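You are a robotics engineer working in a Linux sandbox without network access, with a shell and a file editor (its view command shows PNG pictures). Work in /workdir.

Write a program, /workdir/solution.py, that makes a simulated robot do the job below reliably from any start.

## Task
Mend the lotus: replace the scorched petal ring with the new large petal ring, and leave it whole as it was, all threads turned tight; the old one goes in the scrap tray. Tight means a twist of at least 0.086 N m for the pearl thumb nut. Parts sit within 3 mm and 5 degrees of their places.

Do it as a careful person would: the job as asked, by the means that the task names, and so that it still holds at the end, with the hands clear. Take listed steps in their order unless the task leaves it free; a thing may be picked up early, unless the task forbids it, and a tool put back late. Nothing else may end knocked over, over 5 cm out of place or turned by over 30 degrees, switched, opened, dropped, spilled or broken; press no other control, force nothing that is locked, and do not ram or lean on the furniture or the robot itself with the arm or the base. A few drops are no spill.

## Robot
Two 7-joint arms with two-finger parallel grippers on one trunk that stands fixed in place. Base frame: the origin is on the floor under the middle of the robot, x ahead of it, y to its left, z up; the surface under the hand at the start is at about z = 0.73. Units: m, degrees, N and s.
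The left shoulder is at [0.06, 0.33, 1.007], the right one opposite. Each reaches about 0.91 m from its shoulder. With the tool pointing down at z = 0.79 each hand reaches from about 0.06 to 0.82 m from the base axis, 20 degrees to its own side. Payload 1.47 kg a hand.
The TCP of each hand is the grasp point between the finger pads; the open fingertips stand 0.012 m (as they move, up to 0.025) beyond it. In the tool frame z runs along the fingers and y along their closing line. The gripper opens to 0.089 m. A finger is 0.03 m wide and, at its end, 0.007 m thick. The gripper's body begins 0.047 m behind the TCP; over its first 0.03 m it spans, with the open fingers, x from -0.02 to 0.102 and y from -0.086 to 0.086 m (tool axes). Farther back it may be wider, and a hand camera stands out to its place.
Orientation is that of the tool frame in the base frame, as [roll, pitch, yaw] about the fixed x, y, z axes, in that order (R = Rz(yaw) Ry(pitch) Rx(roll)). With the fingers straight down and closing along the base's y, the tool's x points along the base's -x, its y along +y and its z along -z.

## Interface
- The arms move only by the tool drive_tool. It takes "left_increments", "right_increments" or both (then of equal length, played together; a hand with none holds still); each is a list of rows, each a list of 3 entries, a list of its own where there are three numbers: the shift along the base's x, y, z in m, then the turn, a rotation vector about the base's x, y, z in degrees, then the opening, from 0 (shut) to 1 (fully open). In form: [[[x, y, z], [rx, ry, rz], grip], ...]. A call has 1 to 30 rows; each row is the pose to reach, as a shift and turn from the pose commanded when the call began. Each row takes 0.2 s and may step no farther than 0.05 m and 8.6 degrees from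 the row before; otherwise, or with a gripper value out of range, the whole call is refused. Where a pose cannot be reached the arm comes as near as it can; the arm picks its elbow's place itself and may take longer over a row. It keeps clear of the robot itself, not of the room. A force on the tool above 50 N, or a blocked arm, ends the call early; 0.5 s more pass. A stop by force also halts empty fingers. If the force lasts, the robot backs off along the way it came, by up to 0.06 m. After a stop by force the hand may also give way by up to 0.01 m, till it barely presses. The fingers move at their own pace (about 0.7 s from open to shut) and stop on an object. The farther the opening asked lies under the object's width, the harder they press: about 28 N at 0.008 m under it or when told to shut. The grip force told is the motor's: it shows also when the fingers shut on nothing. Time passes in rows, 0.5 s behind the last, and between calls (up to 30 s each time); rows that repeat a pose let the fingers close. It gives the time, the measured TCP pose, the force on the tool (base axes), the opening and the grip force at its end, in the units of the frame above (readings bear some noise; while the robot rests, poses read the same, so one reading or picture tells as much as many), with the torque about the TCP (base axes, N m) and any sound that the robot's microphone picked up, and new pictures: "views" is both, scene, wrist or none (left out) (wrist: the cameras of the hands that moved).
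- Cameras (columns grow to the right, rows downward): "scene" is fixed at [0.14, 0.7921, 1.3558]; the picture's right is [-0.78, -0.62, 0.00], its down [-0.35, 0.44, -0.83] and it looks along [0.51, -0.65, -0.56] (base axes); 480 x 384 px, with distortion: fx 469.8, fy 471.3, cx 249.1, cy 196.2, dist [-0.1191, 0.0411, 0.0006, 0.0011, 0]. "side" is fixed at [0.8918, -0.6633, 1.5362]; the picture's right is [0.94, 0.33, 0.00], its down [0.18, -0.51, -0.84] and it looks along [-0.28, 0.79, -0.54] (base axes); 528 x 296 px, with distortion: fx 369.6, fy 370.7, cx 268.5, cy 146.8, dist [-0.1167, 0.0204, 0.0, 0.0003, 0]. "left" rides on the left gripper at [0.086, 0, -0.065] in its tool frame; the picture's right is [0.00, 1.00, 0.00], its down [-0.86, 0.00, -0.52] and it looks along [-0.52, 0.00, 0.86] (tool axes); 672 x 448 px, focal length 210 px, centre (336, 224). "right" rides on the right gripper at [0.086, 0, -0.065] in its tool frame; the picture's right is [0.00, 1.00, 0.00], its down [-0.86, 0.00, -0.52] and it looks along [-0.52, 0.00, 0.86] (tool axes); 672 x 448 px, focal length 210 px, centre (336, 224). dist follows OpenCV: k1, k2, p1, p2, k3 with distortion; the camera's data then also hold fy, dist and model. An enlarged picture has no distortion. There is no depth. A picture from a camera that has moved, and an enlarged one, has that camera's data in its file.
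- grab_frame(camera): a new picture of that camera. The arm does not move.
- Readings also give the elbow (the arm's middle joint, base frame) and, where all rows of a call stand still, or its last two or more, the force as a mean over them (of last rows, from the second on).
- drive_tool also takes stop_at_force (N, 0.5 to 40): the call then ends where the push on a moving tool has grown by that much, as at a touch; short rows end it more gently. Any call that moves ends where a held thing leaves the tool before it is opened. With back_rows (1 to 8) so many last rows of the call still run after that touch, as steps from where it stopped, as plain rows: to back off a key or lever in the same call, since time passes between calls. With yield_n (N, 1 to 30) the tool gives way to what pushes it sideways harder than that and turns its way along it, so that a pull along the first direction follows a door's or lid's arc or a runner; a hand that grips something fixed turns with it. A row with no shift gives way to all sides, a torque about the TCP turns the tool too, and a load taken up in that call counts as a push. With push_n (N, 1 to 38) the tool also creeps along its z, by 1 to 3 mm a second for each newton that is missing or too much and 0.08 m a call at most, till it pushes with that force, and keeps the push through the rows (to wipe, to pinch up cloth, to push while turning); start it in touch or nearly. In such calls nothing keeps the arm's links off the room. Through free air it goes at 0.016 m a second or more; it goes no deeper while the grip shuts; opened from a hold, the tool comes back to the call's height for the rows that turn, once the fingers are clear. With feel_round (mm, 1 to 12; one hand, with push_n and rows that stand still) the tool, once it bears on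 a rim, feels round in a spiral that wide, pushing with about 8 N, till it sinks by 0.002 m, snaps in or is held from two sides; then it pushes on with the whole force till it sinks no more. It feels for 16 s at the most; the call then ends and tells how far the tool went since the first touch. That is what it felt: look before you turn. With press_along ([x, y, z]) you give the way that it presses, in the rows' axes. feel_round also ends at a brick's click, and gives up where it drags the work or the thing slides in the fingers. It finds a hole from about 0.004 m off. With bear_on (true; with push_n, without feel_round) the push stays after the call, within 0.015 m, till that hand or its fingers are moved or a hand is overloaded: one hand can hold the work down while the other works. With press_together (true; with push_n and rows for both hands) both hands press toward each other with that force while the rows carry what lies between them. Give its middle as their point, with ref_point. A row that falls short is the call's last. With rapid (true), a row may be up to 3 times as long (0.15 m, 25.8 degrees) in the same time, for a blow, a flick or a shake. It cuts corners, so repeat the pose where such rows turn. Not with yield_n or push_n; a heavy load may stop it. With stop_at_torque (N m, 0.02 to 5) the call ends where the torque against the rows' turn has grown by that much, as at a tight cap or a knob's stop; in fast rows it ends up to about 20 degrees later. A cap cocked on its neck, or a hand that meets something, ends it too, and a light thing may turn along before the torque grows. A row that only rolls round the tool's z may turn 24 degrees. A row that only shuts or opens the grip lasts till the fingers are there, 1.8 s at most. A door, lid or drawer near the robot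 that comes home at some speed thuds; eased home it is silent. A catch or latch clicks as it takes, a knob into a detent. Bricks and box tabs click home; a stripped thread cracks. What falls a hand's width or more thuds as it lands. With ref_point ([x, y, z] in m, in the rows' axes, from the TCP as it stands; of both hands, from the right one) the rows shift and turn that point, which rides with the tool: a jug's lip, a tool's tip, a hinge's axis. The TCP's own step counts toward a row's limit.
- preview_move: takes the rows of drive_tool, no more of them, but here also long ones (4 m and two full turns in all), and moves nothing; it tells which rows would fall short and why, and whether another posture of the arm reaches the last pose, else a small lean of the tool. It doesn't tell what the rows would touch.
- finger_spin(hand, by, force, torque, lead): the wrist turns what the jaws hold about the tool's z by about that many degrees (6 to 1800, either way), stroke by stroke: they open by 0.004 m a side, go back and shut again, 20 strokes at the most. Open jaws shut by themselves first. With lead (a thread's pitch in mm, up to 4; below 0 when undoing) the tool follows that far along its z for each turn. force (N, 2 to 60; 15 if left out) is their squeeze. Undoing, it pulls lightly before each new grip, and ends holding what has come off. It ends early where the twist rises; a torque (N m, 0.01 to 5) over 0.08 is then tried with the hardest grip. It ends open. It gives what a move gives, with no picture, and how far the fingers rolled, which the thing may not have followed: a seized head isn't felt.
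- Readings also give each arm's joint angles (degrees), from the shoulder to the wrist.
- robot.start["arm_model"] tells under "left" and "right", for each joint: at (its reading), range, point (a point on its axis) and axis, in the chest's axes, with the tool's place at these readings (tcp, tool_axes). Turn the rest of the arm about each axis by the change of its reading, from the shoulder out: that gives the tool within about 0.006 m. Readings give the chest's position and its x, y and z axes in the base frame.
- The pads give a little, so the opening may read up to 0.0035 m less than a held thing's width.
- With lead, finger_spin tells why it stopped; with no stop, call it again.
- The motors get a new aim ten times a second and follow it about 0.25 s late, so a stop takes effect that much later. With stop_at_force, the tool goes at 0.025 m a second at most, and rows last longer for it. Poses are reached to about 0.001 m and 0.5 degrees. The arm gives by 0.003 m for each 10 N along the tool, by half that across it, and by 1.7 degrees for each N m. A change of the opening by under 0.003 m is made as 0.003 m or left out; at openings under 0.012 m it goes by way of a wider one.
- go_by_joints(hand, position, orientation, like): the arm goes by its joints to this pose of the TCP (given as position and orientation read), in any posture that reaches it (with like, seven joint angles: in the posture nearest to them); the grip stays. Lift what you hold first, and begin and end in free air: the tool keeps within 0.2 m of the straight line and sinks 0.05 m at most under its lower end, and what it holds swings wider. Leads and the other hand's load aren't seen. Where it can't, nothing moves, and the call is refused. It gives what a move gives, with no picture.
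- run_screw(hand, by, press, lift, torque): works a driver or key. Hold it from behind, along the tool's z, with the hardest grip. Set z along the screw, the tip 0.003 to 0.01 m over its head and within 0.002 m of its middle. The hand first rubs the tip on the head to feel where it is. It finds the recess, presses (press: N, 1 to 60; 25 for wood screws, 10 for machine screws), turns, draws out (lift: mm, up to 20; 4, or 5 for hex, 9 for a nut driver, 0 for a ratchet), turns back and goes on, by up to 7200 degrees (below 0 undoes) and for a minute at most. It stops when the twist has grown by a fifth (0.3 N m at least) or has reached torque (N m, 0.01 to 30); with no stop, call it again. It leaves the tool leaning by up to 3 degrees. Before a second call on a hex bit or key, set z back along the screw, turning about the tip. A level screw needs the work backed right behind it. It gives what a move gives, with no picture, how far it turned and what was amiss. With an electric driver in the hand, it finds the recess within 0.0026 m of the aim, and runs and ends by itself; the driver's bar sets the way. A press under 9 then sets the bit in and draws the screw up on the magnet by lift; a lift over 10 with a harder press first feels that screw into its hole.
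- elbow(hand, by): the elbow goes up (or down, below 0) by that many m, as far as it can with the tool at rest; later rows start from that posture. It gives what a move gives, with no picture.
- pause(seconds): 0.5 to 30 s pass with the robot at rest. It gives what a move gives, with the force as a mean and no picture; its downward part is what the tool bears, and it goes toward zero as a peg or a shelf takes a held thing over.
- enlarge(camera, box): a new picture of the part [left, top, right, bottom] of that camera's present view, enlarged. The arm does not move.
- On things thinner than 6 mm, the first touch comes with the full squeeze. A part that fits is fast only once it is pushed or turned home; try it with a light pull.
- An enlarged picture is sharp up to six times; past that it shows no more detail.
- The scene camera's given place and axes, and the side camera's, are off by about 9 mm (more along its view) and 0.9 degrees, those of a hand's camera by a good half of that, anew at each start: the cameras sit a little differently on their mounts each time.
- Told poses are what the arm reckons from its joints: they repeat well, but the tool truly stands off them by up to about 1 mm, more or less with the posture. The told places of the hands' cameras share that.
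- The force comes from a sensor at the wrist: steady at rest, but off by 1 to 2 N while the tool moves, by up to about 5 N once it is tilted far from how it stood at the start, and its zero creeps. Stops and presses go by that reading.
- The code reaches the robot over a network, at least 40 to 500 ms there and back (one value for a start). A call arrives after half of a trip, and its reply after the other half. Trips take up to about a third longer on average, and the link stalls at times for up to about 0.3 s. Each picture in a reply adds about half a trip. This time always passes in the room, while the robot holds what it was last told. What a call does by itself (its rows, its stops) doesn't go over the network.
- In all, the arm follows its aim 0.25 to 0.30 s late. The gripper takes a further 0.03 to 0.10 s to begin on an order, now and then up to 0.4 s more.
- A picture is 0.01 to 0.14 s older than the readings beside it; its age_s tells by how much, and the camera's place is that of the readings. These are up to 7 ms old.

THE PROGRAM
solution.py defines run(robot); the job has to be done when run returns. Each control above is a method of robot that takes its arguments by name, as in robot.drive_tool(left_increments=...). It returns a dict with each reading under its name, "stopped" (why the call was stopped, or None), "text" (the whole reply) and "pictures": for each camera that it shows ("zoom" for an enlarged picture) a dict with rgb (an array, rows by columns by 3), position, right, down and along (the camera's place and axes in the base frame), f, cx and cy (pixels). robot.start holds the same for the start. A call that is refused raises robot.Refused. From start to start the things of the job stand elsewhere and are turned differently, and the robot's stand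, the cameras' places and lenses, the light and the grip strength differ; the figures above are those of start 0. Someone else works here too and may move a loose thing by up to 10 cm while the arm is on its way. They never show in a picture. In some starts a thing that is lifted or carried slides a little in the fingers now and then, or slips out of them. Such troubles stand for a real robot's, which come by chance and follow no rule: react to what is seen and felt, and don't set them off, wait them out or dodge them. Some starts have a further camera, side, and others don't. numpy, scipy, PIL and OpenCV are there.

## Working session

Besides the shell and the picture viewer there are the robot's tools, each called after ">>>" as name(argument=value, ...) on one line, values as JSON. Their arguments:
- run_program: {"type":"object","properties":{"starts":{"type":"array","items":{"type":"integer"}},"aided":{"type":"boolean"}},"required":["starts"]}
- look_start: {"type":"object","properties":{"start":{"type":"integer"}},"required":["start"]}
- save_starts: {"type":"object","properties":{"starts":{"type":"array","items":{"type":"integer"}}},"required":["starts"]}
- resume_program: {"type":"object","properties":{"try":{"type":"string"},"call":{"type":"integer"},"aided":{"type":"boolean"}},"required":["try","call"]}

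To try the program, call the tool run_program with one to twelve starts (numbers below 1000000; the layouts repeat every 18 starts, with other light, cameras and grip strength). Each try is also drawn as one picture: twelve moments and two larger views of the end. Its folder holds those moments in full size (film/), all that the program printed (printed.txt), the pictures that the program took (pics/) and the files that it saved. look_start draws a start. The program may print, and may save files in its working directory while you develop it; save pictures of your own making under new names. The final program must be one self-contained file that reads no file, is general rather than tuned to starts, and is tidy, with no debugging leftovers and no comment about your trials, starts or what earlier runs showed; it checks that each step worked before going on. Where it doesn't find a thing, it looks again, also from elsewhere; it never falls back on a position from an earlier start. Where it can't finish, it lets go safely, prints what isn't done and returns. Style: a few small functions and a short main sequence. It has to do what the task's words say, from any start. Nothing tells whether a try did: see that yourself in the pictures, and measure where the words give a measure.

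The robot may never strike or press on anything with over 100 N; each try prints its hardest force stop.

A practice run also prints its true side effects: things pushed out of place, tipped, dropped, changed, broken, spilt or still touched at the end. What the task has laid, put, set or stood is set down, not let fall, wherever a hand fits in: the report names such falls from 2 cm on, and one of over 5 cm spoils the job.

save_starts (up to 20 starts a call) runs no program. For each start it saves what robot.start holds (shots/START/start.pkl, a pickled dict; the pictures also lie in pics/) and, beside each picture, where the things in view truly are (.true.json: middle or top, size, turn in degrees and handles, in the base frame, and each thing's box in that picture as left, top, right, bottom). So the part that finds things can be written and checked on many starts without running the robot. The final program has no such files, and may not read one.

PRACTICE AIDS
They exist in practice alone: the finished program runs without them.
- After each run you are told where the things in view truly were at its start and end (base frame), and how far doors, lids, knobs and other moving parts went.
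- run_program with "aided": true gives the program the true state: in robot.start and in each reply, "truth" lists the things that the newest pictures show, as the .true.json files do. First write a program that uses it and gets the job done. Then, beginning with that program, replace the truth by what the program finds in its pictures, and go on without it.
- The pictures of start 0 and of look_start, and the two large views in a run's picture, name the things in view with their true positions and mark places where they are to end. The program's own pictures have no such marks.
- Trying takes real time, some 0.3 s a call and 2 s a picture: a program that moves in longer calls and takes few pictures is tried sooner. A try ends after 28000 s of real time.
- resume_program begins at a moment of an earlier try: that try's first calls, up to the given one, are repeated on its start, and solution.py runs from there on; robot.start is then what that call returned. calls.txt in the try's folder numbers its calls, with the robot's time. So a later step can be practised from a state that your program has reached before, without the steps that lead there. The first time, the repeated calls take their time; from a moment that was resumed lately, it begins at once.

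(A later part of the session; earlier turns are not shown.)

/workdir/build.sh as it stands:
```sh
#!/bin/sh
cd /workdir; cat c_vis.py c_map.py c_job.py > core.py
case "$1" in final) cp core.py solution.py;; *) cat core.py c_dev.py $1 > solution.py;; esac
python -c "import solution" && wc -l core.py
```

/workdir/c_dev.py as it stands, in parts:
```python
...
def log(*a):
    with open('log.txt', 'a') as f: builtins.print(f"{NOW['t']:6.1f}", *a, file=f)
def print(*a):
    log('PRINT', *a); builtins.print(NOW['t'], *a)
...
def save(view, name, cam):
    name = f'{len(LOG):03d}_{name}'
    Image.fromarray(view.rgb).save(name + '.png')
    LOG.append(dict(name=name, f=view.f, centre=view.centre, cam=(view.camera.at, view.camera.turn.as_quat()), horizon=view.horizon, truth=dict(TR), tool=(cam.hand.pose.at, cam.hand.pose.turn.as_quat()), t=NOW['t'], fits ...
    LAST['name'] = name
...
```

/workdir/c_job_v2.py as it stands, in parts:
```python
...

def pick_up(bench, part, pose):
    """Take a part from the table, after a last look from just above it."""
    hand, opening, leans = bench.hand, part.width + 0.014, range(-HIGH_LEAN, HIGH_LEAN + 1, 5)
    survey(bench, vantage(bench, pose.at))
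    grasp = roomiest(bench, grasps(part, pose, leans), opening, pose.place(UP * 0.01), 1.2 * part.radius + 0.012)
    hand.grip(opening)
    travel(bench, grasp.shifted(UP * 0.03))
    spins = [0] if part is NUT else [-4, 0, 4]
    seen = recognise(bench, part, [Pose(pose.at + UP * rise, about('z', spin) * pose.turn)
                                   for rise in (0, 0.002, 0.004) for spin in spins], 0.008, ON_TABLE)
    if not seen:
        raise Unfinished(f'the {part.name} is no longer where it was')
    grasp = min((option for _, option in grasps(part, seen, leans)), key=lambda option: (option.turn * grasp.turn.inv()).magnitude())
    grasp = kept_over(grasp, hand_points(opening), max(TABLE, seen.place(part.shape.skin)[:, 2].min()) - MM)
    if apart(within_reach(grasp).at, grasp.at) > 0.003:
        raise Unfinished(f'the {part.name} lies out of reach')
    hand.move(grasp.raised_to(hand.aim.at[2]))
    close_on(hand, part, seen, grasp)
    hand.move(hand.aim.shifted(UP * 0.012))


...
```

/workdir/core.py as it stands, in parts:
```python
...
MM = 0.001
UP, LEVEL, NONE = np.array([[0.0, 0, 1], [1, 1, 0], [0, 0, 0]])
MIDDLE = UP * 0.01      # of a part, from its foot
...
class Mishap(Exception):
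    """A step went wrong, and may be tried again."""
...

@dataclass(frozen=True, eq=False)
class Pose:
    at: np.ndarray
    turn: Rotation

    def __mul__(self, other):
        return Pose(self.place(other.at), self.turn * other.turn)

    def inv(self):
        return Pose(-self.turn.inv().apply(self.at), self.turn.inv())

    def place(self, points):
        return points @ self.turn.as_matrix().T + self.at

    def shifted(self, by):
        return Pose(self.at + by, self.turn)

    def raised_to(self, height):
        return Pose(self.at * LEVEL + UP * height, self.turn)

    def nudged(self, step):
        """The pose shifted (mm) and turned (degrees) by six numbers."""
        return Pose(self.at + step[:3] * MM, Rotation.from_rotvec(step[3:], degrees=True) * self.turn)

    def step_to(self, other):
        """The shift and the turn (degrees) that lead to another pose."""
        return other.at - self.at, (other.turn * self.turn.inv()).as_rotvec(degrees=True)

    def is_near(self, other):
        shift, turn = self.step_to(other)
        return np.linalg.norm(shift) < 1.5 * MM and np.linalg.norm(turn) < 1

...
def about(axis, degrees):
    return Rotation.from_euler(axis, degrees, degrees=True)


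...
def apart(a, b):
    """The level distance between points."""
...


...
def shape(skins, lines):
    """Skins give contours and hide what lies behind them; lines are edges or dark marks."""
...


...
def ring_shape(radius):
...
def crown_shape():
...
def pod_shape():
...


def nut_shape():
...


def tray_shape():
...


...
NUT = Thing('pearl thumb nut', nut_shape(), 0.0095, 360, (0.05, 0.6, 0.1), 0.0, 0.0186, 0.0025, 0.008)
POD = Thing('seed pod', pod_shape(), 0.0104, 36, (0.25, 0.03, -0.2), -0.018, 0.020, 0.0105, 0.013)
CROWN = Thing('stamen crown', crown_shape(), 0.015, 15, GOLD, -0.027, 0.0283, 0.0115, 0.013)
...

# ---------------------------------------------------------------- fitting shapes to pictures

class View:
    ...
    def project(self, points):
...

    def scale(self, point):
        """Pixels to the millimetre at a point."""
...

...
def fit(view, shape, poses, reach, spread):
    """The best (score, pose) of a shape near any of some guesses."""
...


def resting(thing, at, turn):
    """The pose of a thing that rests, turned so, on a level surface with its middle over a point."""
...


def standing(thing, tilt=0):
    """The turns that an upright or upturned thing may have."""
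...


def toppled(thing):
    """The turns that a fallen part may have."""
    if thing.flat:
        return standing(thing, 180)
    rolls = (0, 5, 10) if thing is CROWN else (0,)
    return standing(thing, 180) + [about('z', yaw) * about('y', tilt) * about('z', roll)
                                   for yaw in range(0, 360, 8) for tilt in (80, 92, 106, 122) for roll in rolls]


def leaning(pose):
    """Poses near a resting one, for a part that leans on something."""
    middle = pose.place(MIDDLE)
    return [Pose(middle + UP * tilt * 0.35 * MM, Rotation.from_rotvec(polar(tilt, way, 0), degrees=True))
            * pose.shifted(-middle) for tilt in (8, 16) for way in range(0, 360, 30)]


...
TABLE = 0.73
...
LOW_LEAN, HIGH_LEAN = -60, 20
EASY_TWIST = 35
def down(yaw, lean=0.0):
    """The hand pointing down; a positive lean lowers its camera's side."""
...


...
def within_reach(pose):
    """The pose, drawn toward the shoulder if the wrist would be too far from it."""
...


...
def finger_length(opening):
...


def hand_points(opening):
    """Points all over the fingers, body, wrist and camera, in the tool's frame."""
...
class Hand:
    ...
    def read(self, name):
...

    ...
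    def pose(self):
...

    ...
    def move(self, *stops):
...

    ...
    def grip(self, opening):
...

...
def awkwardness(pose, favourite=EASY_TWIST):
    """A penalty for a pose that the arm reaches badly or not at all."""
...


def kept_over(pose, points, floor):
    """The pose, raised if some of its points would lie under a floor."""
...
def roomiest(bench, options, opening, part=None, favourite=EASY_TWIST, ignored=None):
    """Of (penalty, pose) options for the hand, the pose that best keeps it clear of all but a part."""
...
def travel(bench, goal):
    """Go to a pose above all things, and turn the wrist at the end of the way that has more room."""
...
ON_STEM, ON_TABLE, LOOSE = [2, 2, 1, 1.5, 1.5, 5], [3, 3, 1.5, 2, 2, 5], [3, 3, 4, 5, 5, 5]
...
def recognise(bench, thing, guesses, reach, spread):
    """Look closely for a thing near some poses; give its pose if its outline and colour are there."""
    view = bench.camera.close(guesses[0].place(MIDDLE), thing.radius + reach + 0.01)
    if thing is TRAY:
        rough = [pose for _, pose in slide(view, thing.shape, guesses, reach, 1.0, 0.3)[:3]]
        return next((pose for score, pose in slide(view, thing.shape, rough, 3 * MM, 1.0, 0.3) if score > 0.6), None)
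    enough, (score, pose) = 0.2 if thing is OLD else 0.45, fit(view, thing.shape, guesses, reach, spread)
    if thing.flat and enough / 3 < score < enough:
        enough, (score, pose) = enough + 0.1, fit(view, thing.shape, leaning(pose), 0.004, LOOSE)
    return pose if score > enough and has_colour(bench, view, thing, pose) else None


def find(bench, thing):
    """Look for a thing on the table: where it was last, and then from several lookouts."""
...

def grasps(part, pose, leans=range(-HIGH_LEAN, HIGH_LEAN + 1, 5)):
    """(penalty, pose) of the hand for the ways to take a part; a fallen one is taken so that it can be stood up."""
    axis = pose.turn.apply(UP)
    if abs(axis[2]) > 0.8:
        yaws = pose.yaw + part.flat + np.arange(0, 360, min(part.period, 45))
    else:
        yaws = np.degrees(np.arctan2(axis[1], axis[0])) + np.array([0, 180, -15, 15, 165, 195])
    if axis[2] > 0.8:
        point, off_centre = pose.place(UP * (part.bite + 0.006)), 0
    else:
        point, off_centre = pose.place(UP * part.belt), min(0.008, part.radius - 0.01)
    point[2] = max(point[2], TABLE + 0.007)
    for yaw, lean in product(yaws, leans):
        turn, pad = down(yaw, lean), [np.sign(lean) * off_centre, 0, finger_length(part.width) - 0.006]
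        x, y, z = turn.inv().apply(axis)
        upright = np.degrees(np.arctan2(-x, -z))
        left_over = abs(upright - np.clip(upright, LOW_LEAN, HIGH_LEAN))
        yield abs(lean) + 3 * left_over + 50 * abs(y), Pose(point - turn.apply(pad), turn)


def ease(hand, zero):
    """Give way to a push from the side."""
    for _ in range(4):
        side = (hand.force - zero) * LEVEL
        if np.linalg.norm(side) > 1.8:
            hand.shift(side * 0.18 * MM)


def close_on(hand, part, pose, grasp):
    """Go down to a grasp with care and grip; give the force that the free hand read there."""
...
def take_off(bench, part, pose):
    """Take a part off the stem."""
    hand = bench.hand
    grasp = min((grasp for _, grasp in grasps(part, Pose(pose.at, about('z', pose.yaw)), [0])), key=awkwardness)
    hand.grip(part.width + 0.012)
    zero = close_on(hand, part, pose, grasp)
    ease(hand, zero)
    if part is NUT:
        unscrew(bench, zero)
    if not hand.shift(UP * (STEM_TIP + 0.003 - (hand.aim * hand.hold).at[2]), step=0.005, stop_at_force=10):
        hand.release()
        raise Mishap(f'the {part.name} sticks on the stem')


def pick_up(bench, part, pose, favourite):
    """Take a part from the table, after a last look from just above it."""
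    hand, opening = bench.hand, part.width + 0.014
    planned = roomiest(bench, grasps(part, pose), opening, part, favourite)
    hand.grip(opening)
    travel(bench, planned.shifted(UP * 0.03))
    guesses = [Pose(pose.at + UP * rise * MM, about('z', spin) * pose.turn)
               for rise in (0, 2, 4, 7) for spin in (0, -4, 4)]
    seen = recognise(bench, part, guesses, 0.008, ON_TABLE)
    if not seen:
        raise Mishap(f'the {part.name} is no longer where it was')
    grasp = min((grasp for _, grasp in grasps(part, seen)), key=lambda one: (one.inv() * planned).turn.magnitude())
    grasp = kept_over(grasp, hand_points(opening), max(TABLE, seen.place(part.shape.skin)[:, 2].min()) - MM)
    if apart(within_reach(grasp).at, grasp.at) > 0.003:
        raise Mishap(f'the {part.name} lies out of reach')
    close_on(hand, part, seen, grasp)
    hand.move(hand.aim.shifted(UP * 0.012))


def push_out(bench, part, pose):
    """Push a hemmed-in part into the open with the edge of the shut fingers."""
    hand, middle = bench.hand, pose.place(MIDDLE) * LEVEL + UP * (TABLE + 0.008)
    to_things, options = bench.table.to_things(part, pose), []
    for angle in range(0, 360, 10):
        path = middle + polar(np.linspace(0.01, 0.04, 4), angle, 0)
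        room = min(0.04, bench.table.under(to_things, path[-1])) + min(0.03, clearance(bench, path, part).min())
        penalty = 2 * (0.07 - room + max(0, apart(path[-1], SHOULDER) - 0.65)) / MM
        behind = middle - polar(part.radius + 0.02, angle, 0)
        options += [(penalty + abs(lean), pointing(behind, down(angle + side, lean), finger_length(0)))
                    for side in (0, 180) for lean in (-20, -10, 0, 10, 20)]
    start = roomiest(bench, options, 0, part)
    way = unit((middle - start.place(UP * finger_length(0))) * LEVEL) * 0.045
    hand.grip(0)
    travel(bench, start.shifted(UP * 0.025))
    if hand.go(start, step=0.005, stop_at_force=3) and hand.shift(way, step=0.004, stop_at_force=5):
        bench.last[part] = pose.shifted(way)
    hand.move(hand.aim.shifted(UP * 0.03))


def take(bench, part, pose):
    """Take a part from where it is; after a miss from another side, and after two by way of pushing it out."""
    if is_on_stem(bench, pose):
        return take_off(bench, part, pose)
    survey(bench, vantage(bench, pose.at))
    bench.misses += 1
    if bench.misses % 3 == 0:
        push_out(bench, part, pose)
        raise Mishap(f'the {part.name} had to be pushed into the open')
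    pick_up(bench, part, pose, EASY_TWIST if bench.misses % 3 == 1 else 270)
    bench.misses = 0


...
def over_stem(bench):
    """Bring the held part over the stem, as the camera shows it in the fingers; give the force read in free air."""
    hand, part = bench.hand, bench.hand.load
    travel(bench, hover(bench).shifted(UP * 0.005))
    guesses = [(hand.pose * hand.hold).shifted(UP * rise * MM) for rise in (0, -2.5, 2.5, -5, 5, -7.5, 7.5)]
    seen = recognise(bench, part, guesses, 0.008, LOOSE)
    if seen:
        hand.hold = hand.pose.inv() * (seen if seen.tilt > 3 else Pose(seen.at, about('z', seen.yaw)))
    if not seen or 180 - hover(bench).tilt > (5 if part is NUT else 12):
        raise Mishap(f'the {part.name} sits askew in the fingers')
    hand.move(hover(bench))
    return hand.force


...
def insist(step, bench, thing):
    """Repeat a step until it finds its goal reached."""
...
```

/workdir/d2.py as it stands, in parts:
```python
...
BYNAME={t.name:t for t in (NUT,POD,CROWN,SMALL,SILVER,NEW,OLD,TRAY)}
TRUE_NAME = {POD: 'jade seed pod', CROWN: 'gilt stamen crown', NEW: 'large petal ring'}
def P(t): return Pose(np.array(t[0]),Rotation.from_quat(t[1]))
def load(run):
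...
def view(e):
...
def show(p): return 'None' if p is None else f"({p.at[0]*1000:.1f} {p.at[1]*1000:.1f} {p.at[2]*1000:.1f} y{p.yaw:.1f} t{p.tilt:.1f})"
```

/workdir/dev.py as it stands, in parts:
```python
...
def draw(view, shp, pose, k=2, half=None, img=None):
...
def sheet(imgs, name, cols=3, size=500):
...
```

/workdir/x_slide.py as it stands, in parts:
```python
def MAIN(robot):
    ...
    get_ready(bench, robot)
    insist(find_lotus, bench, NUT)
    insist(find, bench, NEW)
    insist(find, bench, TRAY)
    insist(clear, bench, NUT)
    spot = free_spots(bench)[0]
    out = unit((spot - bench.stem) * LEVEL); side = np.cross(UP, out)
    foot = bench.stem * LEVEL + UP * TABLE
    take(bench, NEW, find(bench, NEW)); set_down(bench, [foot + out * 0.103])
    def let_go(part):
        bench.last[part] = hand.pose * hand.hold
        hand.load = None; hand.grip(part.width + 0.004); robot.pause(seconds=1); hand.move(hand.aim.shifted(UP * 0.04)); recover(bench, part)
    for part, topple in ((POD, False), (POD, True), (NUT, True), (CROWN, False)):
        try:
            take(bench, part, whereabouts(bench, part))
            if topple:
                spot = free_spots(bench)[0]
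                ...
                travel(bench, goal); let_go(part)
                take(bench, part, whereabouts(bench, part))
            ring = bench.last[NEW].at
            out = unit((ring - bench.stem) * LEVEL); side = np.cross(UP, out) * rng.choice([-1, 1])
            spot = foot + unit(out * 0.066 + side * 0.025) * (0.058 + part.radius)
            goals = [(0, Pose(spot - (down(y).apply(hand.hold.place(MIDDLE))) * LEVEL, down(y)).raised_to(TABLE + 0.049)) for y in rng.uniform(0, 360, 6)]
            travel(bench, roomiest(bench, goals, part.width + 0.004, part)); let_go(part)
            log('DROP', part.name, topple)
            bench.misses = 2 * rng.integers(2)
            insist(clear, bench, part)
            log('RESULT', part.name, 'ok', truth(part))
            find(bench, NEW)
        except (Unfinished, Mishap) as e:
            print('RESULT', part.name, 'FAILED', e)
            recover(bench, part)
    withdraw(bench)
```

```bash
cd /workdir && export OMP_NUM_THREADS=1; cat > g1.py <<'E'
import sys
from d2 import *
imgs=[]
for a in sys.argv[1:]:
    run,ids=a.split(':'); L=load('runs/'+run)
    for i in ids.split(','):
        e=L[int(i)]; v=view(e)
        if e['fits'] and 'thing' in e:
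            s,at,q=e['fits'][-1]; imgs.append(draw(v,BYNAME[e['thing']].shape,P((at,q)),k=1)); print(a,i,round(s,2),show(P((at,q))))
        else: imgs.append(v.rgb)
n=len(imgs); cols=min(3,n)
o=Image.new('RGB',(450*cols,300*((n+cols-1)//cols)))
for k,i in enumerate(imgs): o.paste(Image.fromarray(i).resize((450,300),Image.LANCZOS),(k%cols*450,k//cols*300))
o.save('v/g1.png')
E
python g1.py 019_start7:46,50,56 019_start3:26,53,43
```

```text
019_start7:46,50,56 46 0.42 (488.3 159.1 746.9 y4.4 t179.2)
019_start7:46,50,56 50 0.48 (486.9 159.1 747.6 y12.1 t179.0)
019_start3:26,53,43 26 0.39 (575.0 140.9 738.6 y-26.8 t76.0)
019_start3:26,53,43 53 0.41 (578.4 130.3 738.5 y68.5 t73.5)
019_start3:26,53,43 43 0.43 (565.8 140.0 738.9 y87.1 t80.1)
```

View /workdir/v/g1.png

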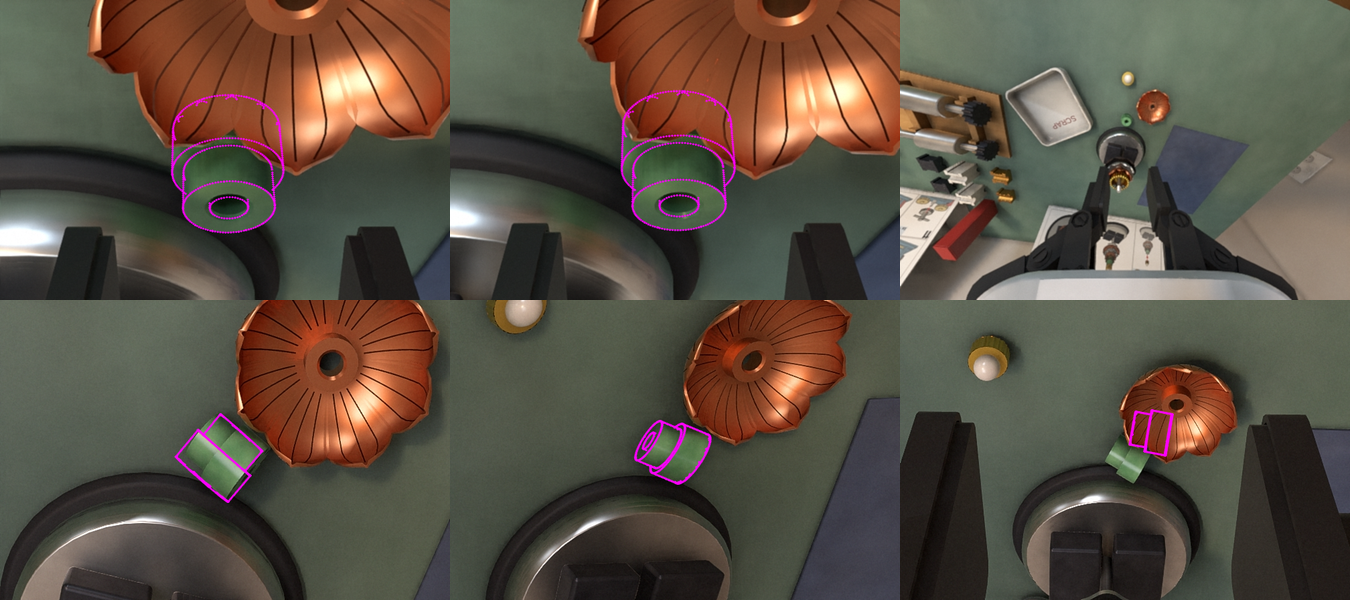

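```bash
cd /workdir && export OMP_NUM_THREADS=1; cat runs/01[4-9]*/log.txt | grep -E '  see .*truetilt' | awk '{n=""; for(i=4;i<=NF;i++){ if($i=="OK"||$i=="NO")break; n=n" "$i}; for(i=1;i<=NF;i++) if($i=="truetilt") t=$(i+1); if(t>8) print n, t}' | sort | uniq -c | sort -k2,4 -k5n | awk '{printf "%s; ", $0}' | tr -s ' '; sed -n 1,30p e7.py
```

```text
 3 new petal ring 37; 30 new petal ring 165; 8 new petal ring 167; 10 new petal ring 180; 2 pearl thumb nut 70; 85 pearl thumb nut 90; 62 pearl thumb nut 120; 93 pearl thumb nut 122; 3 scorched petal ring 176; 43 seed pod 180; 3 seed pod 41; 4 seed pod 51; 5 seed pod 55; 62 seed pod 70; 5 seed pod 73; 48 seed pod 90; 3 silver petal ring 180; 3 stamen crown 45; 3 stamen crown 56; 3 stamen crown 90; from d2 import *
import types, core
L=load('runs/015_start9')
b=types.SimpleNamespace(table=Table(),stem=np.array([.548,.13,.84]),favourite=35)
for e in L[:14]:
    if 'wide' in e['name']: b.table.update(view(e))
sp=free_spots(b); print(np.round(sp,3))
for part,tilt in ((NUT,0),(NUT,90),(NUT,122),(POD,180),(POD,73),(CROWN,180),(CROWN,90),(SMALL,180),(NEW,180)):
    pose=resting(part,np.array([.41,.03,TABLE]),about('z',50)*about('y',tilt))
    b.hand=types.SimpleNamespace(load=None,aim=overhead(.4,.1,.9))
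    t=time.time(); g=roomiest(b,grasps(part,pose,range(-20,21,5)),part.width+.014,pose.place(UP*.01),1.2*part.radius+.012); t1=time.time()-t
    b.hand=types.SimpleNamespace(load=part,aim=g,hold=g.inv()*pose)
    t=time.time(); r=roomiest(b,releases(b.hand,sp),part.width+.012,sp[0],0); t2=time.time()-t
    q=r*b.hand.hold
    print(part.name[:8],tilt,show(g),round(twist(g)),'tip',round((g.place(hand_points(part.width))[:,2].min()-TABLE)*1e3,1),'->',show(r),round(twist(r)),'tilt',round(q.tilt),'drop',round((q.place(part.shape.skin)[:,2].min()-TABLE)*1e3,1),round(t1,2),round(t2,2))
```

```bash
cd /workdir && export OMP_NUM_THREADS=1; cat > g2.py <<'E'
import sys
from d2 import *
TILTS={POD:(72,90),NUT:(90,121),CROWN:(48,82)}
def top(thing):
    rolls = (0, 5, 10) if thing is CROWN else (0,)
    return standing(thing)+standing(thing, 180) + [about('z', yaw) * about('y', tilt) * about('z', roll) for yaw in range(0, 360, 6 if thing is not CROWN else 8) for tilt in TILTS[thing] for roll in rolls]
runs=sorted(glob.glob('runs/01[5-9]*/log.pkl'))[int(sys.argv[1])::2]
for r in runs:
    L=load(r[:-8]); seen=0
    for k,e in enumerate(L):
        th=BYNAME.get(e.get('thing'))
        if th not in TILTS or 'guess' not in e: continue
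        t=e['truth'].get(TRUE_NAME.get(th,th.name))
        if not t or t['tilt']<30 or t['tilt']>170: continue
        g=P(e['guess']); c=np.array(t['centre'])
        if g.tilt>1 or apart(g.at,c)>0.013 or abs(g.at[2]-TABLE)>0.002: continue
        v=view(e); s,p=fit(v,th.shape,[resting(th,g.at*LEVEL+UP*TABLE,q) for q in top(th)],0.008+th.radius/2,ON_TABLE)
        def d(p): return f"{apart(p.place(UP*th.shape.skin[:,2].max()/2),c)*1000:.1f}/{p.tilt-t['tilt']:.0f}"
        o=e['fits'][-1] if e['fits'] else None
        x=''
        if s<0.45:
            s2,p2=fit(v,th.shape,leaning(p),0.004,LOOSE); x=f' 2nd {s2:.2f} {d(p2)}'
        print(r[5:-8],k,th.name[-3:],t['tilt'],f"sc {v.scale(p.at):.0f} old {o[0]:.2f} {d(P(o[1:]))}" if o else '',f"new {s:.2f} {d(p)}"+x,flush=True)
E
python g2.py 0 > o0.txt 2>&1 & python g2.py 1 > o1.txt 2>&1; wait; cat o0.txt o1.txt | sed 's/_start/_/' | head -80
```

```text
015_1 9 nut 90 sc 5 old 0.39 1.9/2 new 0.80 1.6/-0
015_1 17 nut 90 sc 3 old 0.43 2.8/2 new 0.76 2.4/0
015_1 30 nut 90 sc 5 old 0.43 1.5/3 new 0.74 1.8/-0
015_1 38 nut 90 sc 3 old 0.54 2.6/3 new 0.62 2.5/0
015_1 42 nut 90 sc 5 old 0.52 1.4/3 new 0.79 1.6/-0
015_1 54 own 56 sc 5 old 0.06 4.3/36 new 0.07 12.7/26 2nd 0.07 12.2/22
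015_2 66 pod 41 sc 5 old 0.09 18.4/39 new 0.11 20.0/31 2nd 0.18 26.2/32
015_2 72 pod 90 sc 5 old 0.51 0.9/1 new 0.54 1.1/0
015_2 81 own 90 sc 5 old 0.46 0.6/-0 new 0.38 0.6/-7 2nd 0.48 0.8/-1
015_8 11 nut 122 sc 5 old 0.57 3.1/-1 new 0.74 1.9/-0
015_8 17 nut 122 sc 5 old 0.46 1.0/2 new 0.70 1.3/0
015_8 23 nut 122 sc 5 old 0.48 1.6/2 new 0.70 1.8/0
015_8 29 nut 122 sc 5 old 0.50 1.5/2 new 0.68 1.8/-0
015_8 35 nut 122 sc 5 old 0.47 1.2/2 new 0.70 1.2/0
015_8 41 nut 120 sc 5 old 0.44 1.6/3 new 0.69 1.6/0
015_8 49 nut 120 sc 4 old 0.48 2.1/3 new 0.57 2.0/0
016_1 18 pod 90 sc 5 old 0.58 2.8/-1 new 0.63 7.9/-1
016_1 22 pod 90 sc 5 old 0.58 2.4/1 new 0.58 2.4/1
016_1 26 pod 90 sc 5 old 0.61 1.2/1 new 0.61 1.1/1
016_1 30 pod 90 sc 5 old 0.55 1.5/1 new 0.57 1.4/1
016_1 34 pod 90 sc 5 old 0.53 1.3/1 new 0.54 1.3/1
016_1 38 pod 90 sc 5 old 0.56 2.4/1 new 0.57 2.4/0
016_1 42 pod 90 sc 5 old 0.61 1.0/1 new 0.61 0.9/1
016_1 46 pod 90 sc 5 old 0.56 1.6/1 new 0.57 1.5/0
016_1 50 pod 90 sc 5 old 0.53 1.5/1 new 0.54 1.4/1
016_1 54 pod 90 sc 5 old 0.57 3.1/0 new 0.57 2.9/0
016_31 69 pod 90 sc 5 old 0.55 0.8/2 new 0.51 0.6/2
019_3 26 pod 70 sc 5 old 0.39 1.0/6 new 0.44 1.0/2 2nd 0.47 1.9/6
019_3 27 pod 70 sc 5 old 0.29 4.4/37 new 0.46 1.0/2
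019_3 33 pod 70 sc 3 old 0.31 3.7/38 new 0.54 20.4/22
019_3 34 pod 70 sc 3 old 0.31 2.4/38 new 0.48 0.3/1
019_3 38 pod 70 sc 4 old 0.32 5.8/23 new 0.48 0.8/1
019_3 39 pod 70 sc 4 old 0.33 5.9/23 new 0.45 0.9/1
019_3 43 pod 70 sc 3 old 0.43 20.0/10 new 0.25 17.3/3 2nd 0.24 20.8/0
019_3 46 pod 70 sc 4 old 0.33 10.2/36 new 0.55 0.6/1
019_3 47 pod 70 sc 4 old 0.30 11.2/36 new 0.54 0.6/1
019_3 52 pod 70 sc 4 old 0.34 1.4/6 new 0.51 1.8/1
019_3 53 pod 70 sc 4 old 0.41 1.5/4 new 0.52 1.8/1
019_3 56 pod 70 sc 4 old 0.42 19.8/23 new 0.58 19.2/20
019_3 57 pod 70 sc 4 old 0.29 2.8/52 new 0.48 0.7/1
019_3 61 pod 70 sc 3 old 0.41 0.8/3 new 0.51 1.0/0
019_3 63 pod 70 sc 3 old 0.54 19.1/20 new 0.56 20.5/20
019_3 65 pod 70 sc 5 old 0.38 1.3/6 new 0.45 0.9/2 2nd 0.58 0.7/0
019_3 66 pod 70 sc 5 old 0.40 1.6/6 new 0.44 0.9/4 2nd 0.58 0.6/0
019_3 72 pod 70 sc 3 old 0.34 2.4/39 new 0.56 20.2/22
019_3 73 pod 70 sc 3 old 0.26 3.0/38 new 0.50 0.4/1
019_3 77 pod 70 sc 4 old 0.35 6.1/13 new 0.47 1.0/1
019_3 78 pod 70 sc 4 old 0.34 6.1/23 new 0.48 0.9/1
019_3 82 pod 70 sc 3 old 0.37 19.6/12 new 0.37 17.3/3 2nd 0.42 9.9/1
019_3 85 pod 70 sc 4 old 0.31 0.9/7 new 0.54 0.5/1
019_3 86 pod 70 sc 4 old 0.26 7.4/36 new 0.54 0.6/1
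019_3 90 pod 70 sc 4 old 0.35 1.3/5 new 0.53 1.6/1
019_3 91 pod 70 sc 4 old 0.29 14.4/12 new 0.51 1.4/1
019_3 94 pod 70 sc 4 old 0.39 21.7/23 new 0.57 19.1/20
019_3 95 pod 70 sc 4 old 0.29 18.9/50 new 0.47 0.7/1
019_3 100 pod 70 sc 3 old 0.38 1.3/3 new 0.50 1.3/0
019_3 102 pod 70 sc 3 old 0.48 23.8/20 new 0.48 22.6/20
019_3 109 nut 90 sc 5 old 0.76 0.3/0 new 0.76 0.2/-0
019_3 114 nut 90 sc 5 old 0.82 1.0/0 new 0.82 1.0/0
019_3 117 nut 90 sc 5 old 0.75 0.4/0 new 0.76 0.4/0
019_7 36 pod 73 sc 5 old 0.61 1.2/2 new 0.68 1.0/-0
019_7 99 nut 90 sc 5 old 0.71 1.4/0 new 0.71 1.3/0
019_7 103 nut 70 sc 5 old 0.23 13.7/52 new 0.24 12.8/51 2nd 0.31 14.0/63
019_7 104 nut 70 sc 5 old 0.77 15.5/20 new 0.77 15.5/20
019_7 107 nut 90 sc 5 old 0.72 1.0/-0 new 0.73 0.9/-0
019_7 111 nut 90 sc 5 old 0.71 0.9/0 new 0.73 0.9/-0
019_7 115 nut 90 sc 5 old 0.74 0.9/0 new 0.75 0.9/-0
019_7 118 nut 90 sc 5 old 0.75 1.9/-0 new 0.75 1.8/-0
019_7 122 nut 90 sc 5 old 0.75 1.5/-0 new 0.76 1.5/-0
019_7 126 nut 90 sc 5 old 0.76 1.7/-0 new 0.76 1.7/-0
019_7 129 nut 90 sc 5 old 0.74 1.5/-0 new 0.75 1.4/-0
019_7 133 nut 90 sc 5 old 0.77 1.9/-0 new 0.77 1.8/-0
019_7 137 nut 90 sc 5 old 0.74 1.4/-0 new 0.75 1.3/-0
019_7 140 nut 90 sc 5 old 0.74 1.4/-0 new 0.75 1.4/-0
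019_7 144 nut 90 sc 5 old 0.77 1.4/-0 new 0.78 1.4/-0
019_7 148 nut 90 sc 5 old 0.75 1.3/-0 new 0.76 1.2/-0
019_7 151 nut 90 sc 5 old 0.74 1.2/0 new 0.75 1.1/-0
015_10 32 nut 122 sc 5 old 0.43 4.0/2 new 0.71 3.7/0
015_4 8 pod 55 sc 5 old 0.09 14.0/51 new 0.08 20.2/17 2nd 0.09 19.8/12
015_4 18 pod 90 sc 5 old 0.56 0.4/1 new 0.56 0.5/0
```

```bash
cd /workdir && export OMP_NUM_THREADS=1; cat > g3.py <<'E'
import sys
from d2 import *
imgs=[]
for a in sys.argv[1:]:
    run,ids=a.split(':'); L=load('runs/'+run)
    for i in ids.split(','):
        e=L[int(i)]; v=view(e); th=BYNAME[e['thing']]
        s,at,q=e['fits'][-1]; s,p=fit(v,th.shape,[P((at,q))]+leaning(P((at,q))),0.003,LOOSE)
        k=3
        im=draw(v,th.shape,p,k=k,half=0.016); print(a,i,round(s,2),show(p))
        c=(v.project(p.place(UP*.01))+.5)*k; h=im.shape[0]
        raw=cv2.getRectSubPix(cv2.resize(v.rgb,None,fx=k,fy=k,interpolation=cv2.INTER_CUBIC),(h,h),(float(c[0]),float(c[1])))
        imgs+=[np.uint8(np.clip(raw*1.4,0,255)),np.uint8(np.clip(im*1.4,0,255))]
sheet(imgs,'v/g1.png',4,340)
E
python g3.py 017_start4:81,87 019_start7:38 019_start3:24
```

```text
017_start4:81,87 81 0.83 (479.4 -137.8 740.6 y140.1 t90.4)
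017_start4:81,87 87 0.81 (462.4 143.5 740.3 y74.0 t90.3)
019_start7:38 38 0.77 (357.7 13.0 737.1 y29.6 t73.1)
019_start3:24 24 0.76 (579.3 130.6 736.9 y64.3 t70.5)
```

View /workdir/v/g1.png

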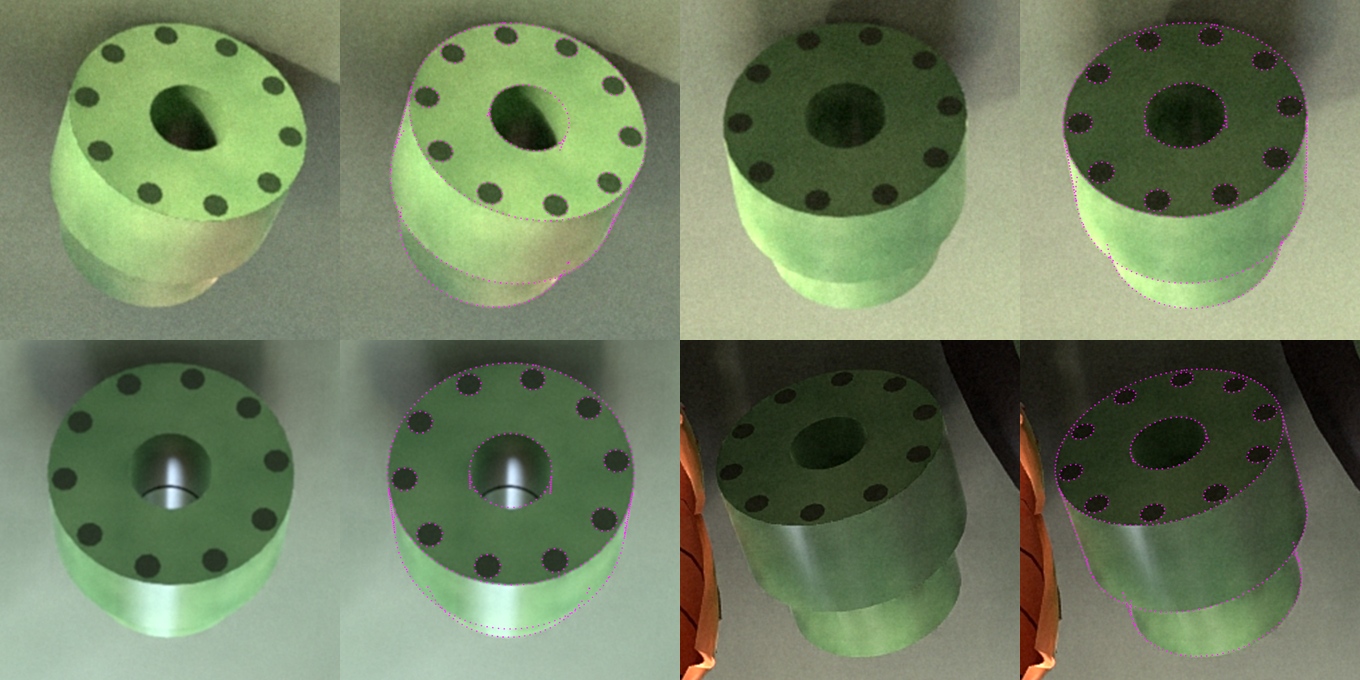

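```bash
cd /workdir && export OMP_NUM_THREADS=1; python - <<'E'
s=open('c_vis.py').read()
a=s.index('@dataclass(frozen=True, eq=False)\nclass Thing'); b=s.index('# ---------------------------------------------------------------- fitting')
s=s[:a]+'''@dataclass(frozen=True, eq=False)
class Thing:
    name: str
    shape: Shape
    radius: float
    period: float           # it looks the same after this turn
    colour: tuple           # greenness, warmth and lightness beside the table's
    seat: float = 0.0       # height of its foot on the stem, from the tight nut's foot
    width: float = 0.0      # between the fingers
    bite: float = 0.0       # height of the fingertips over its foot
    belt: float = 0.0       # height of its widest band
    lies: tuple = ()        # the tilts at which it rests on its side
    flat: float = 0.0       # turn of the hand that gives each finger two petals


def ring(name, radius, colour, seat, width, bite):
    return Thing(f'{name} petal ring', ring_shape(radius / MM), radius, 45, colour, seat, width, bite, 0.016, flat=22.5)


GOLD, COPPER, JADE, PEARL = (0.17, 1.0, -0.4), (-0.18, 1.15, -0.45), (0.25, 0.03, -0.2), (0.05, 0.6, 0.1)
NUT = Thing('pearl thumb nut', nut_shape(), 0.0095, 360, PEARL, 0.0, 0.0186, 0.0025, 0.008, (90, 121))
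POD = Thing('seed pod', pod_shape(), 0.0104, 36, JADE, -0.018, 0.020, 0.0105, 0.013, (72, 90))
CROWN = Thing('stamen crown', crown_shape(), 0.015, 15, GOLD, -0.027, 0.0283, 0.0115, 0.013, (50, 87))
SMALL = ring('small', 0.01875, COPPER, -0.036, 0.0352, 0.0115)
SILVER = ring('silver', 0.02385, (-0.13, 0.1, 0.2), -0.045, 0.0448, 0.0115)
NEW = ring('new', 0.0289, COPPER, -0.054, 0.0544, 0.008)
OLD = ring('scorched', 0.0289, (-0.17, 0.17, -1.15), -0.054, 0.0544, 0.008)
TRAY = Thing('scrap tray', tray_shape(), 0.055, 90, (-0.13, 0.12, 0.1))


'''+s[b:]
a=s.index('def toppled'); b=s.index('def leaning')
s=s[:a]+'''def toppled(thing):
    """The turns that a fallen part may have."""
    rolls = np.arange(3) * thing.period / 3 if thing.period < 360 else [0]
    return standing(thing, 180) + [about('z', yaw) * about('y', tilt) * about('z', roll)
                                   for yaw, tilt, roll in product(range(0, 360, 8), thing.lies, rolls)]


'''+s[b:]
open('c_vis.py','w').write(s)

s=open('c_job.py').read()
s=s.replace("    if thing.flat and enough / 3 < score < enough:","    if enough / 3 < score < enough:")
a=s.index('def grasps'); b=s.index('def ease')
s=s[:a]+'''def grasps(part, pose, leans=range(-HIGH_LEAN, HIGH_LEAN + 1, 5)):
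    """(penalty, pose) of the hand for the ways to take a part; a fallen one is taken so that it can be stood up."""
    axis = pose.turn.apply(UP)
    if abs(axis[2]) > 0.8:
        yaws = pose.yaw + part.flat + np.arange(0, 360, part.period if part.period < 360 else 20)
    else:
        yaws = np.degrees(np.arctan2(axis[1], axis[0])) + np.array([0, 180, -15, 15, 165, 195])
    if axis[2] > 0.8:
        point, off_centre = pose.place(UP * (part.bite + 0.006)), 0
    else:
        point, off_centre = pose.place(UP * part.belt), min(0.008, part.radius - 0.01)
    point[2] = max(point[2], TABLE + 0.007)
    for yaw, lean, aside in product(yaws, leans, [0] if part.flat else [0, -8, 8]):
        turn, pad = down(yaw, lean), [aside * MM or np.sign(lean) * off_centre, 0, finger_length(part.width) - 0.006]
        x, y, z = turn.inv().apply(axis)
        upright = np.degrees(np.arctan2(-x, -z))
        left_over = abs(upright - np.clip(upright, LOW_LEAN, HIGH_LEAN))
        yield abs(lean) + 4 * abs(aside) + 3 * left_over + 50 * abs(y), Pose(point - turn.apply(pad), turn)


'''+s[b:]
s=s.replace("""    grasp = min((grasp for _, grasp in grasps(part, Pose(pose.at, about('z', pose.yaw)), [0])), key=awkwardness)
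""","""    _, grasp = min(grasps(part, pose.levelled(), [0]), key=lambda option: option[0] + awkwardness(option[1]))
""")
s=s.replace("(seen if seen.tilt > 3 else Pose(seen.at, about('z', seen.yaw)))","(seen if seen.tilt > 3 else seen.levelled())")
a=s.index('def pick_up'); b=s.index('def push_out')
s=s[:a]+'''def pick_up(bench, part, pose):
    """Take a part from the table, after a last look from just above it; after a miss, rather from another side."""
    hand, opening, again = bench.hand, part.width + 0.014, bench.misses % 3 == 2
    planned = roomiest(bench, grasps(part, pose), opening, part, 270 if again else EASY_TWIST)
    hand.grip(opening)
    travel(bench, planned.shifted(UP * 0.03))
    guesses = [Pose(pose.at + UP * rise * MM, about('z', spin) * pose.turn)
               for rise in (0, 2, 4, 7) for spin in (0, -4, 4)]
    seen = recognise(bench, part, guesses, 0.008, ON_TABLE) or again and pose
    if not seen:
        raise Mishap(f'the {part.name} is no longer where it was')
    grasp = seen.levelled(MIDDLE) * pose.levelled(MIDDLE).inv() * planned
    grasp = kept_over(grasp, hand_points(opening), max(TABLE, seen.place(part.shape.skin)[:, 2].min()) - MM)
    if apart(within_reach(grasp).at, grasp.at) > 0.003:
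        raise Mishap(f'the {part.name} lies out of reach')
    close_on(hand, part, seen, grasp)
    hand.move(hand.aim.shifted(UP * 0.012))


'''+s[b:]
s=s.replace('''"""Take a part from where it is; after a miss from another side, and after two by way of pushing it out."""''','''"""Take a part from where it is; one that was missed twice is first pushed into the open."""''')
s=s.replace("pick_up(bench, part, pose, EASY_TWIST if bench.misses % 3 == 1 else 270)","pick_up(bench, part, pose)")
open('c_job.py','w').write(s)
s=open('c_vis.py').read()
s=s.replace('''    def nudged(self, step):''','''    def levelled(self, point=NONE):
        """An upright pose with the same yaw, at one of this pose's points."""
        return Pose(self.place(point), about('z', self.yaw))

    def nudged(self, step):''')
open('c_vis.py','w').write(s)
s=open('x_slide.py').read()
s=s.replace("            bench.misses = 2 * rng.integers(2)\n","            bench.misses = 0\n").replace("    take(bench, NEW, find(bench, NEW)); set_down","    insist(lambda b, p: take(b, p, find(b, p)) or True, bench, NEW); set_down").replace("+ 3)","+ 4)")
open('x_slide.py','w').write(s)
E
./build.sh x_slide.py; awk 'length>120' core.py
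```

```text
1280 core.py
```

>>> run_program(starts=[3,7,12], aided=true)

```text
start 3: the program ran to its end; ended at 941 s after 428 calls; force stops 0; side effects: none; picture: runs/020_start3/film.png
truly, at the start (base frame, m): large petal ring middle [0.68, 0.299, 0.741], turned -130.0 degrees; silver petal ring middle [0.648, 0.13, 0.804], turned -67.0 degrees; small petal ring middle [0.648, 0.13, 0.813], turned -90.0 degrees; gilt stamen crown middle [0.648, 0.13, 0.822], turned -67.0 degrees; jade seed pod middle [0.648, 0.13, 0.831], turned -90.0 degrees; pearl thumb nut middle [0.648, 0.13, 0.851], turned -90.0 degrees; scorched petal ring middle [0.648, 0.13, 0.795], turned -90.0 degrees; scrap dish top [0.767, 0.104, 0.734], turned 148.0 degrees; long roller middle [0.625, -0.191, 0.761], turned -180.0 degrees
truly, at the end (base frame, m): large petal ring middle [0.568, 0.049, 0.739], turned -156.0 degrees; silver petal ring middle [0.648, 0.13, 0.804], turned -62.0 degrees; small petal ring middle [0.648, 0.13, 0.813], turned -85.0 degrees; gilt stamen crown middle [0.466, 0.132, 0.739], turned 165.0 degrees; jade seed pod middle [0.514, 0.205, 0.739], turned -17.0 degrees; pearl thumb nut middle [0.471, 0.052, 0.741], turned -90.0 degrees; scorched petal ring middle [0.647, 0.13, 0.795], turned -85.0 degrees; scrap dish top [0.767, 0.104, 0.734], turned 148.0 degrees; scrap tray middle [0.767, 0.104, 0.742], turned 148.0 degrees; long roller middle [0.625, -0.191, 0.761], turned -180.0 degrees
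309.2 the fingers met something on the way to the seed pod; trying again
377.3 the fingers met something on the way to the seed pod; trying again
447.9 the seed pod had to be pushed into the open; trying again

start 7: the program ran to its end; ended at 1423 s after 643 calls; force stops 0; side effects: none; picture: runs/020_start7/film.png
truly, at the start (base frame, m): large petal ring middle [0.524, 0.281, 0.741], turned 83.0 degrees; silver petal ring middle [0.548, 0.13, 0.804], turned -67.0 degrees; small petal ring middle [0.548, 0.13, 0.813], turned -90.0 degrees; gilt stamen crown middle [0.548, 0.13, 0.822], turned -67.0 degrees; jade seed pod middle [0.548, 0.13, 0.831], turned -90.0 degrees; pearl thumb nut middle [0.548, 0.13, 0.851], turned -90.0 degrees; scorched petal ring middle [0.548, 0.13, 0.795], turned -90.0 degrees; scrap dish top [0.495, -0.004, 0.734], turned -54.0 degrees; scrap tray middle [0.495, -0.004, 0.742], turned -54.0 degrees; long roller middle [0.525, -0.191, 0.761], turned -180.0 degrees; short roller middle [0.597, -0.18, 0.761], turned -180.0 degrees; roller rest middle [0.56, -0.19, 0.746], turned -90.0 degrees
truly, at the end (base frame, m): large petal ring middle [0.446, 0.096, 0.739], turned 59.0 degrees; silver petal ring middle [0.548, 0.13, 0.804], turned -73.0 degrees; small petal ring middle [0.548, 0.13, 0.813], turned -95.0 degrees; gilt stamen crown middle [0.405, 0.186, 0.739], turned 90.0 degrees; jade seed pod middle [0.516, 0.072, 0.74], turned -121.0 degrees; pearl thumb nut middle [0.504, 0.088, 0.739], turned 77.0 degrees; scorched petal ring middle [0.547, 0.13, 0.795], turned -97.0 degrees; scrap dish top [0.494, -0.007, 0.734], turned -52.0 degrees; long roller middle [0.525, -0.191, 0.761], turned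 -180.0 degrees; scrap tray middle [0.494, -0.007, 0.742], turned -52.0 degrees; roller rest middle [0.56, -0.19, 0.746], turned -90.0 degrees; short roller middle [0.597, -0.18, 0.761], turned -180.0 degrees; lotus leaflet middle [0.868, 0.191, 0.863], turned -91.0 degrees
261.4 the fingers met something on the way to the seed pod; trying again
290.2 the fingers met something on the way to the seed pod; trying again
322.5 the seed pod had to be pushed into the open; trying again
377.5 the fingers met something on the way to the seed pod; trying again
405.6 the fingers met something on the way to the seed pod; trying again
432.6 the seed pod had to be pushed into the open; trying again
454.3 the seed pod is no longer where it was; trying again
531.1 the fingers met something on the way to the seed pod; trying again
625.0 the seed pod had to be pushed into the open; trying again
653.5 the fingers met something on the way to the seed pod; trying again
681.9 the fingers met something on the way to the seed pod; trying again
709.5 the seed pod had to be pushed into the open; trying again
778.9 the fingers met something on the way to the seed pod; trying again
844.9 the fingers met something on the way to the seed pod; trying again
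844.9 RESULT seed pod FAILED the fingers met something on the way to the seed pod
908.6 RESULT seed pod FAILED the seed pod had to be pushed into the open
1015.6 the fingers met something on the way to the pearl thumb nut; trying again
1044.3 the fingers met something on the way to the pearl thumb nut; trying again
1072.5 the pearl thumb nut had to be pushed into the open; trying again
1098.5 the fingers met something on the way to the pearl thumb nut; trying again
1119.8 the fingers met something on the way to the pearl thumb nut; trying again
1146.9 the pearl thumb nut had to be pushed into the open; trying again
1174.6 the fingers met something on the way to the pearl thumb nut; trying again
1196.2 the fingers met something on the way to the pearl thumb nut; trying again
1217.8 the pearl thumb nut had to be pushed into the open; trying again
1240.1 the fingers met something on the way to the pearl thumb nut; trying again
1261.4 the fingers met something on the way to the pearl thumb nut; trying again
1283.2 the pearl thumb nut had to be pushed into the open; trying again
1305.4 the fingers met something on the way to the pearl thumb nut; trying again
1327.3 the fingers met something on the way to the pearl thumb nut; trying again
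1327.3 RESULT pearl thumb nut FAILED the fingers met something on the way to the pearl thumb nut

start 12: the program crashed; ended at 560 s after 242 calls; force stops 0; side effects: lotus pod is still touched; pressed on chest with the arm or base; picture: runs/020_start12/film.png
truly, at the start (base frame, m): large petal ring middle [0.642, 0.389, 0.741], turned 131.0 degrees; silver petal ring middle [0.598, 0.18, 0.804], turned -67.0 degrees; small petal ring middle [0.598, 0.18, 0.813], turned -90.0 degrees; gilt stamen crown middle [0.598, 0.18, 0.822], turned -67.0 degrees; jade seed pod middle [0.598, 0.18, 0.831], turned -90.0 degrees; pearl thumb nut middle [0.598, 0.18, 0.851], turned -90.0 degrees; scorched petal ring middle [0.598, 0.18, 0.795], turned -90.0 degrees; scrap dish top [0.708, 0.061, 0.734], turned -110.0 degrees; long roller middle [0.575, -0.141, 0.761], turned -180.0 degrees; short roller middle [0.647, -0.13, 0.761], turned -180.0 degrees; roller rest middle [0.61, -0.14, 0.746], turned -90.0 degrees; scrap tray middle [0.708, 0.061, 0.742], turned -110.0 degrees; bronze bearing middle [0.733, -0.07, 0.739], turned -90.0 degrees; white nylon saddle middle [0.733, -0.14, 0.749], turned -90.0 degrees
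truly, at the end (base frame, m): large petal ring middle [0.491, 0.214, 0.739], turned 65.0 degrees; silver petal ring middle [0.598, 0.18, 0.804], turned -67.0 degrees; small petal ring middle [0.598, 0.18, 0.813], turned -90.0 degrees; gilt stamen crown middle [0.598, 0.18, 0.822], turned -67.0 degrees; jade seed pod middle [0.404, 0.185, 0.805], turned -112.0 degrees; pearl thumb nut middle [0.49, 0.097, 0.741], turned 135.0 degrees; scorched petal ring middle [0.598, 0.18, 0.795], turned -90.0 degrees; scrap dish top [0.708, 0.061, 0.734], turned -110.0 degrees; scrap tray middle [0.708, 0.061, 0.742], turned -110.0 degrees; long roller middle [0.575, -0.141, 0.761], turned -180.0 degrees; roller rest middle [0.61, -0.14, 0.746], turned -90.0 degrees; short roller middle [0.647, -0.13, 0.761], turned -180.0 degrees; bronze bearing middle [0.733, -0.07, 0.739], turned -90.0 degrees
no longer where it was; trying again
343.2 the hand was held up on its way; trying again
423.2 the hand was held up on its way; trying again
433.2 the hand was held up on its way; trying again
442.3 the hand was held up on its way; trying again
452.9 the hand was held up on its way; trying again
463.5 the hand was held up on its way; trying again
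474.3 the hand was held up on its way; trying again
485.8 the hand was held up on its way; trying again
497.2 the hand was held up on its way; trying again
508.9 the hand was held up on its way; trying again
521.0 the hand was held up on its way; trying again
534.1 the hand was held up on its way; trying again
545.8 the hand was held up on its way; trying again
545.8 RESULT seed pod FAILED the hand was held up on its way
Traceback (most recent call last):
  File "solution.py", line 1396, in MAIN
    insist(clear, bench, part)
    ~~~~~~^^^^^^^^^^^^^^^^^^^^
  File "solution.py", line 1214, in insist
    raise Unfinished(f'{trouble or f"the {thing.name} does not stay where it is put"}')
<run_path>.Unfinished: the hand was held up on its way

During handling of the above exception, another exception occurred:

Traceback (most recent call last):
  File "solution.py", line 1360, in run
    try: MAIN(Spy(robot))
         ~~~~^^^^^^^^^^^^
  File "solution.py", line 1401, in MAIN
    recover(bench, part)
    ~~~~~~~^^^^^^^^^^^^^
  File "solution.py", line 1317, in g
    return f(*a, **k)
  File "solution.py", line 1196, in recover
    return park(bench)
  File "solution.py", line 1317, in g
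    return f(*a, **k)
  File "solution.py", line 1004, in park
    set_down(bench, free_spots(bench))
    ~~~~~~~~^^^^^^^^^^^^^^^^^^^^^^^^^^
  File "solution.py", line 1317, in g
    return f(*a, **k)
  File "solution.py", line 995, in set_down
    travel(bench, goal.shifted(UP * 0.014))
    ~~~~~~^^^^^^^^^^^^^^^^^^^^^^^^^^^^^^^^^
  File "solution.py", line 731, in travel
    bench.hand.move(*[stop for last, stop in zip([start] + stops, stops) if not stop.is_near(last)], goal)
    ~~~~~~~~~~~~~~~^^^^^^^^^^^^^^^^^^^^^^^^^^^^^^^^^^^^^^^^^^^^^^^^^^^^^^^^^^^^^^^^^^^^^^^^^^^^^^^^^^^^^^^
  File "solution.py", line 601, in move
    raise Mishap('the hand was held up on its way')
<run_path>.Mishap: the hand was held up on its way
```

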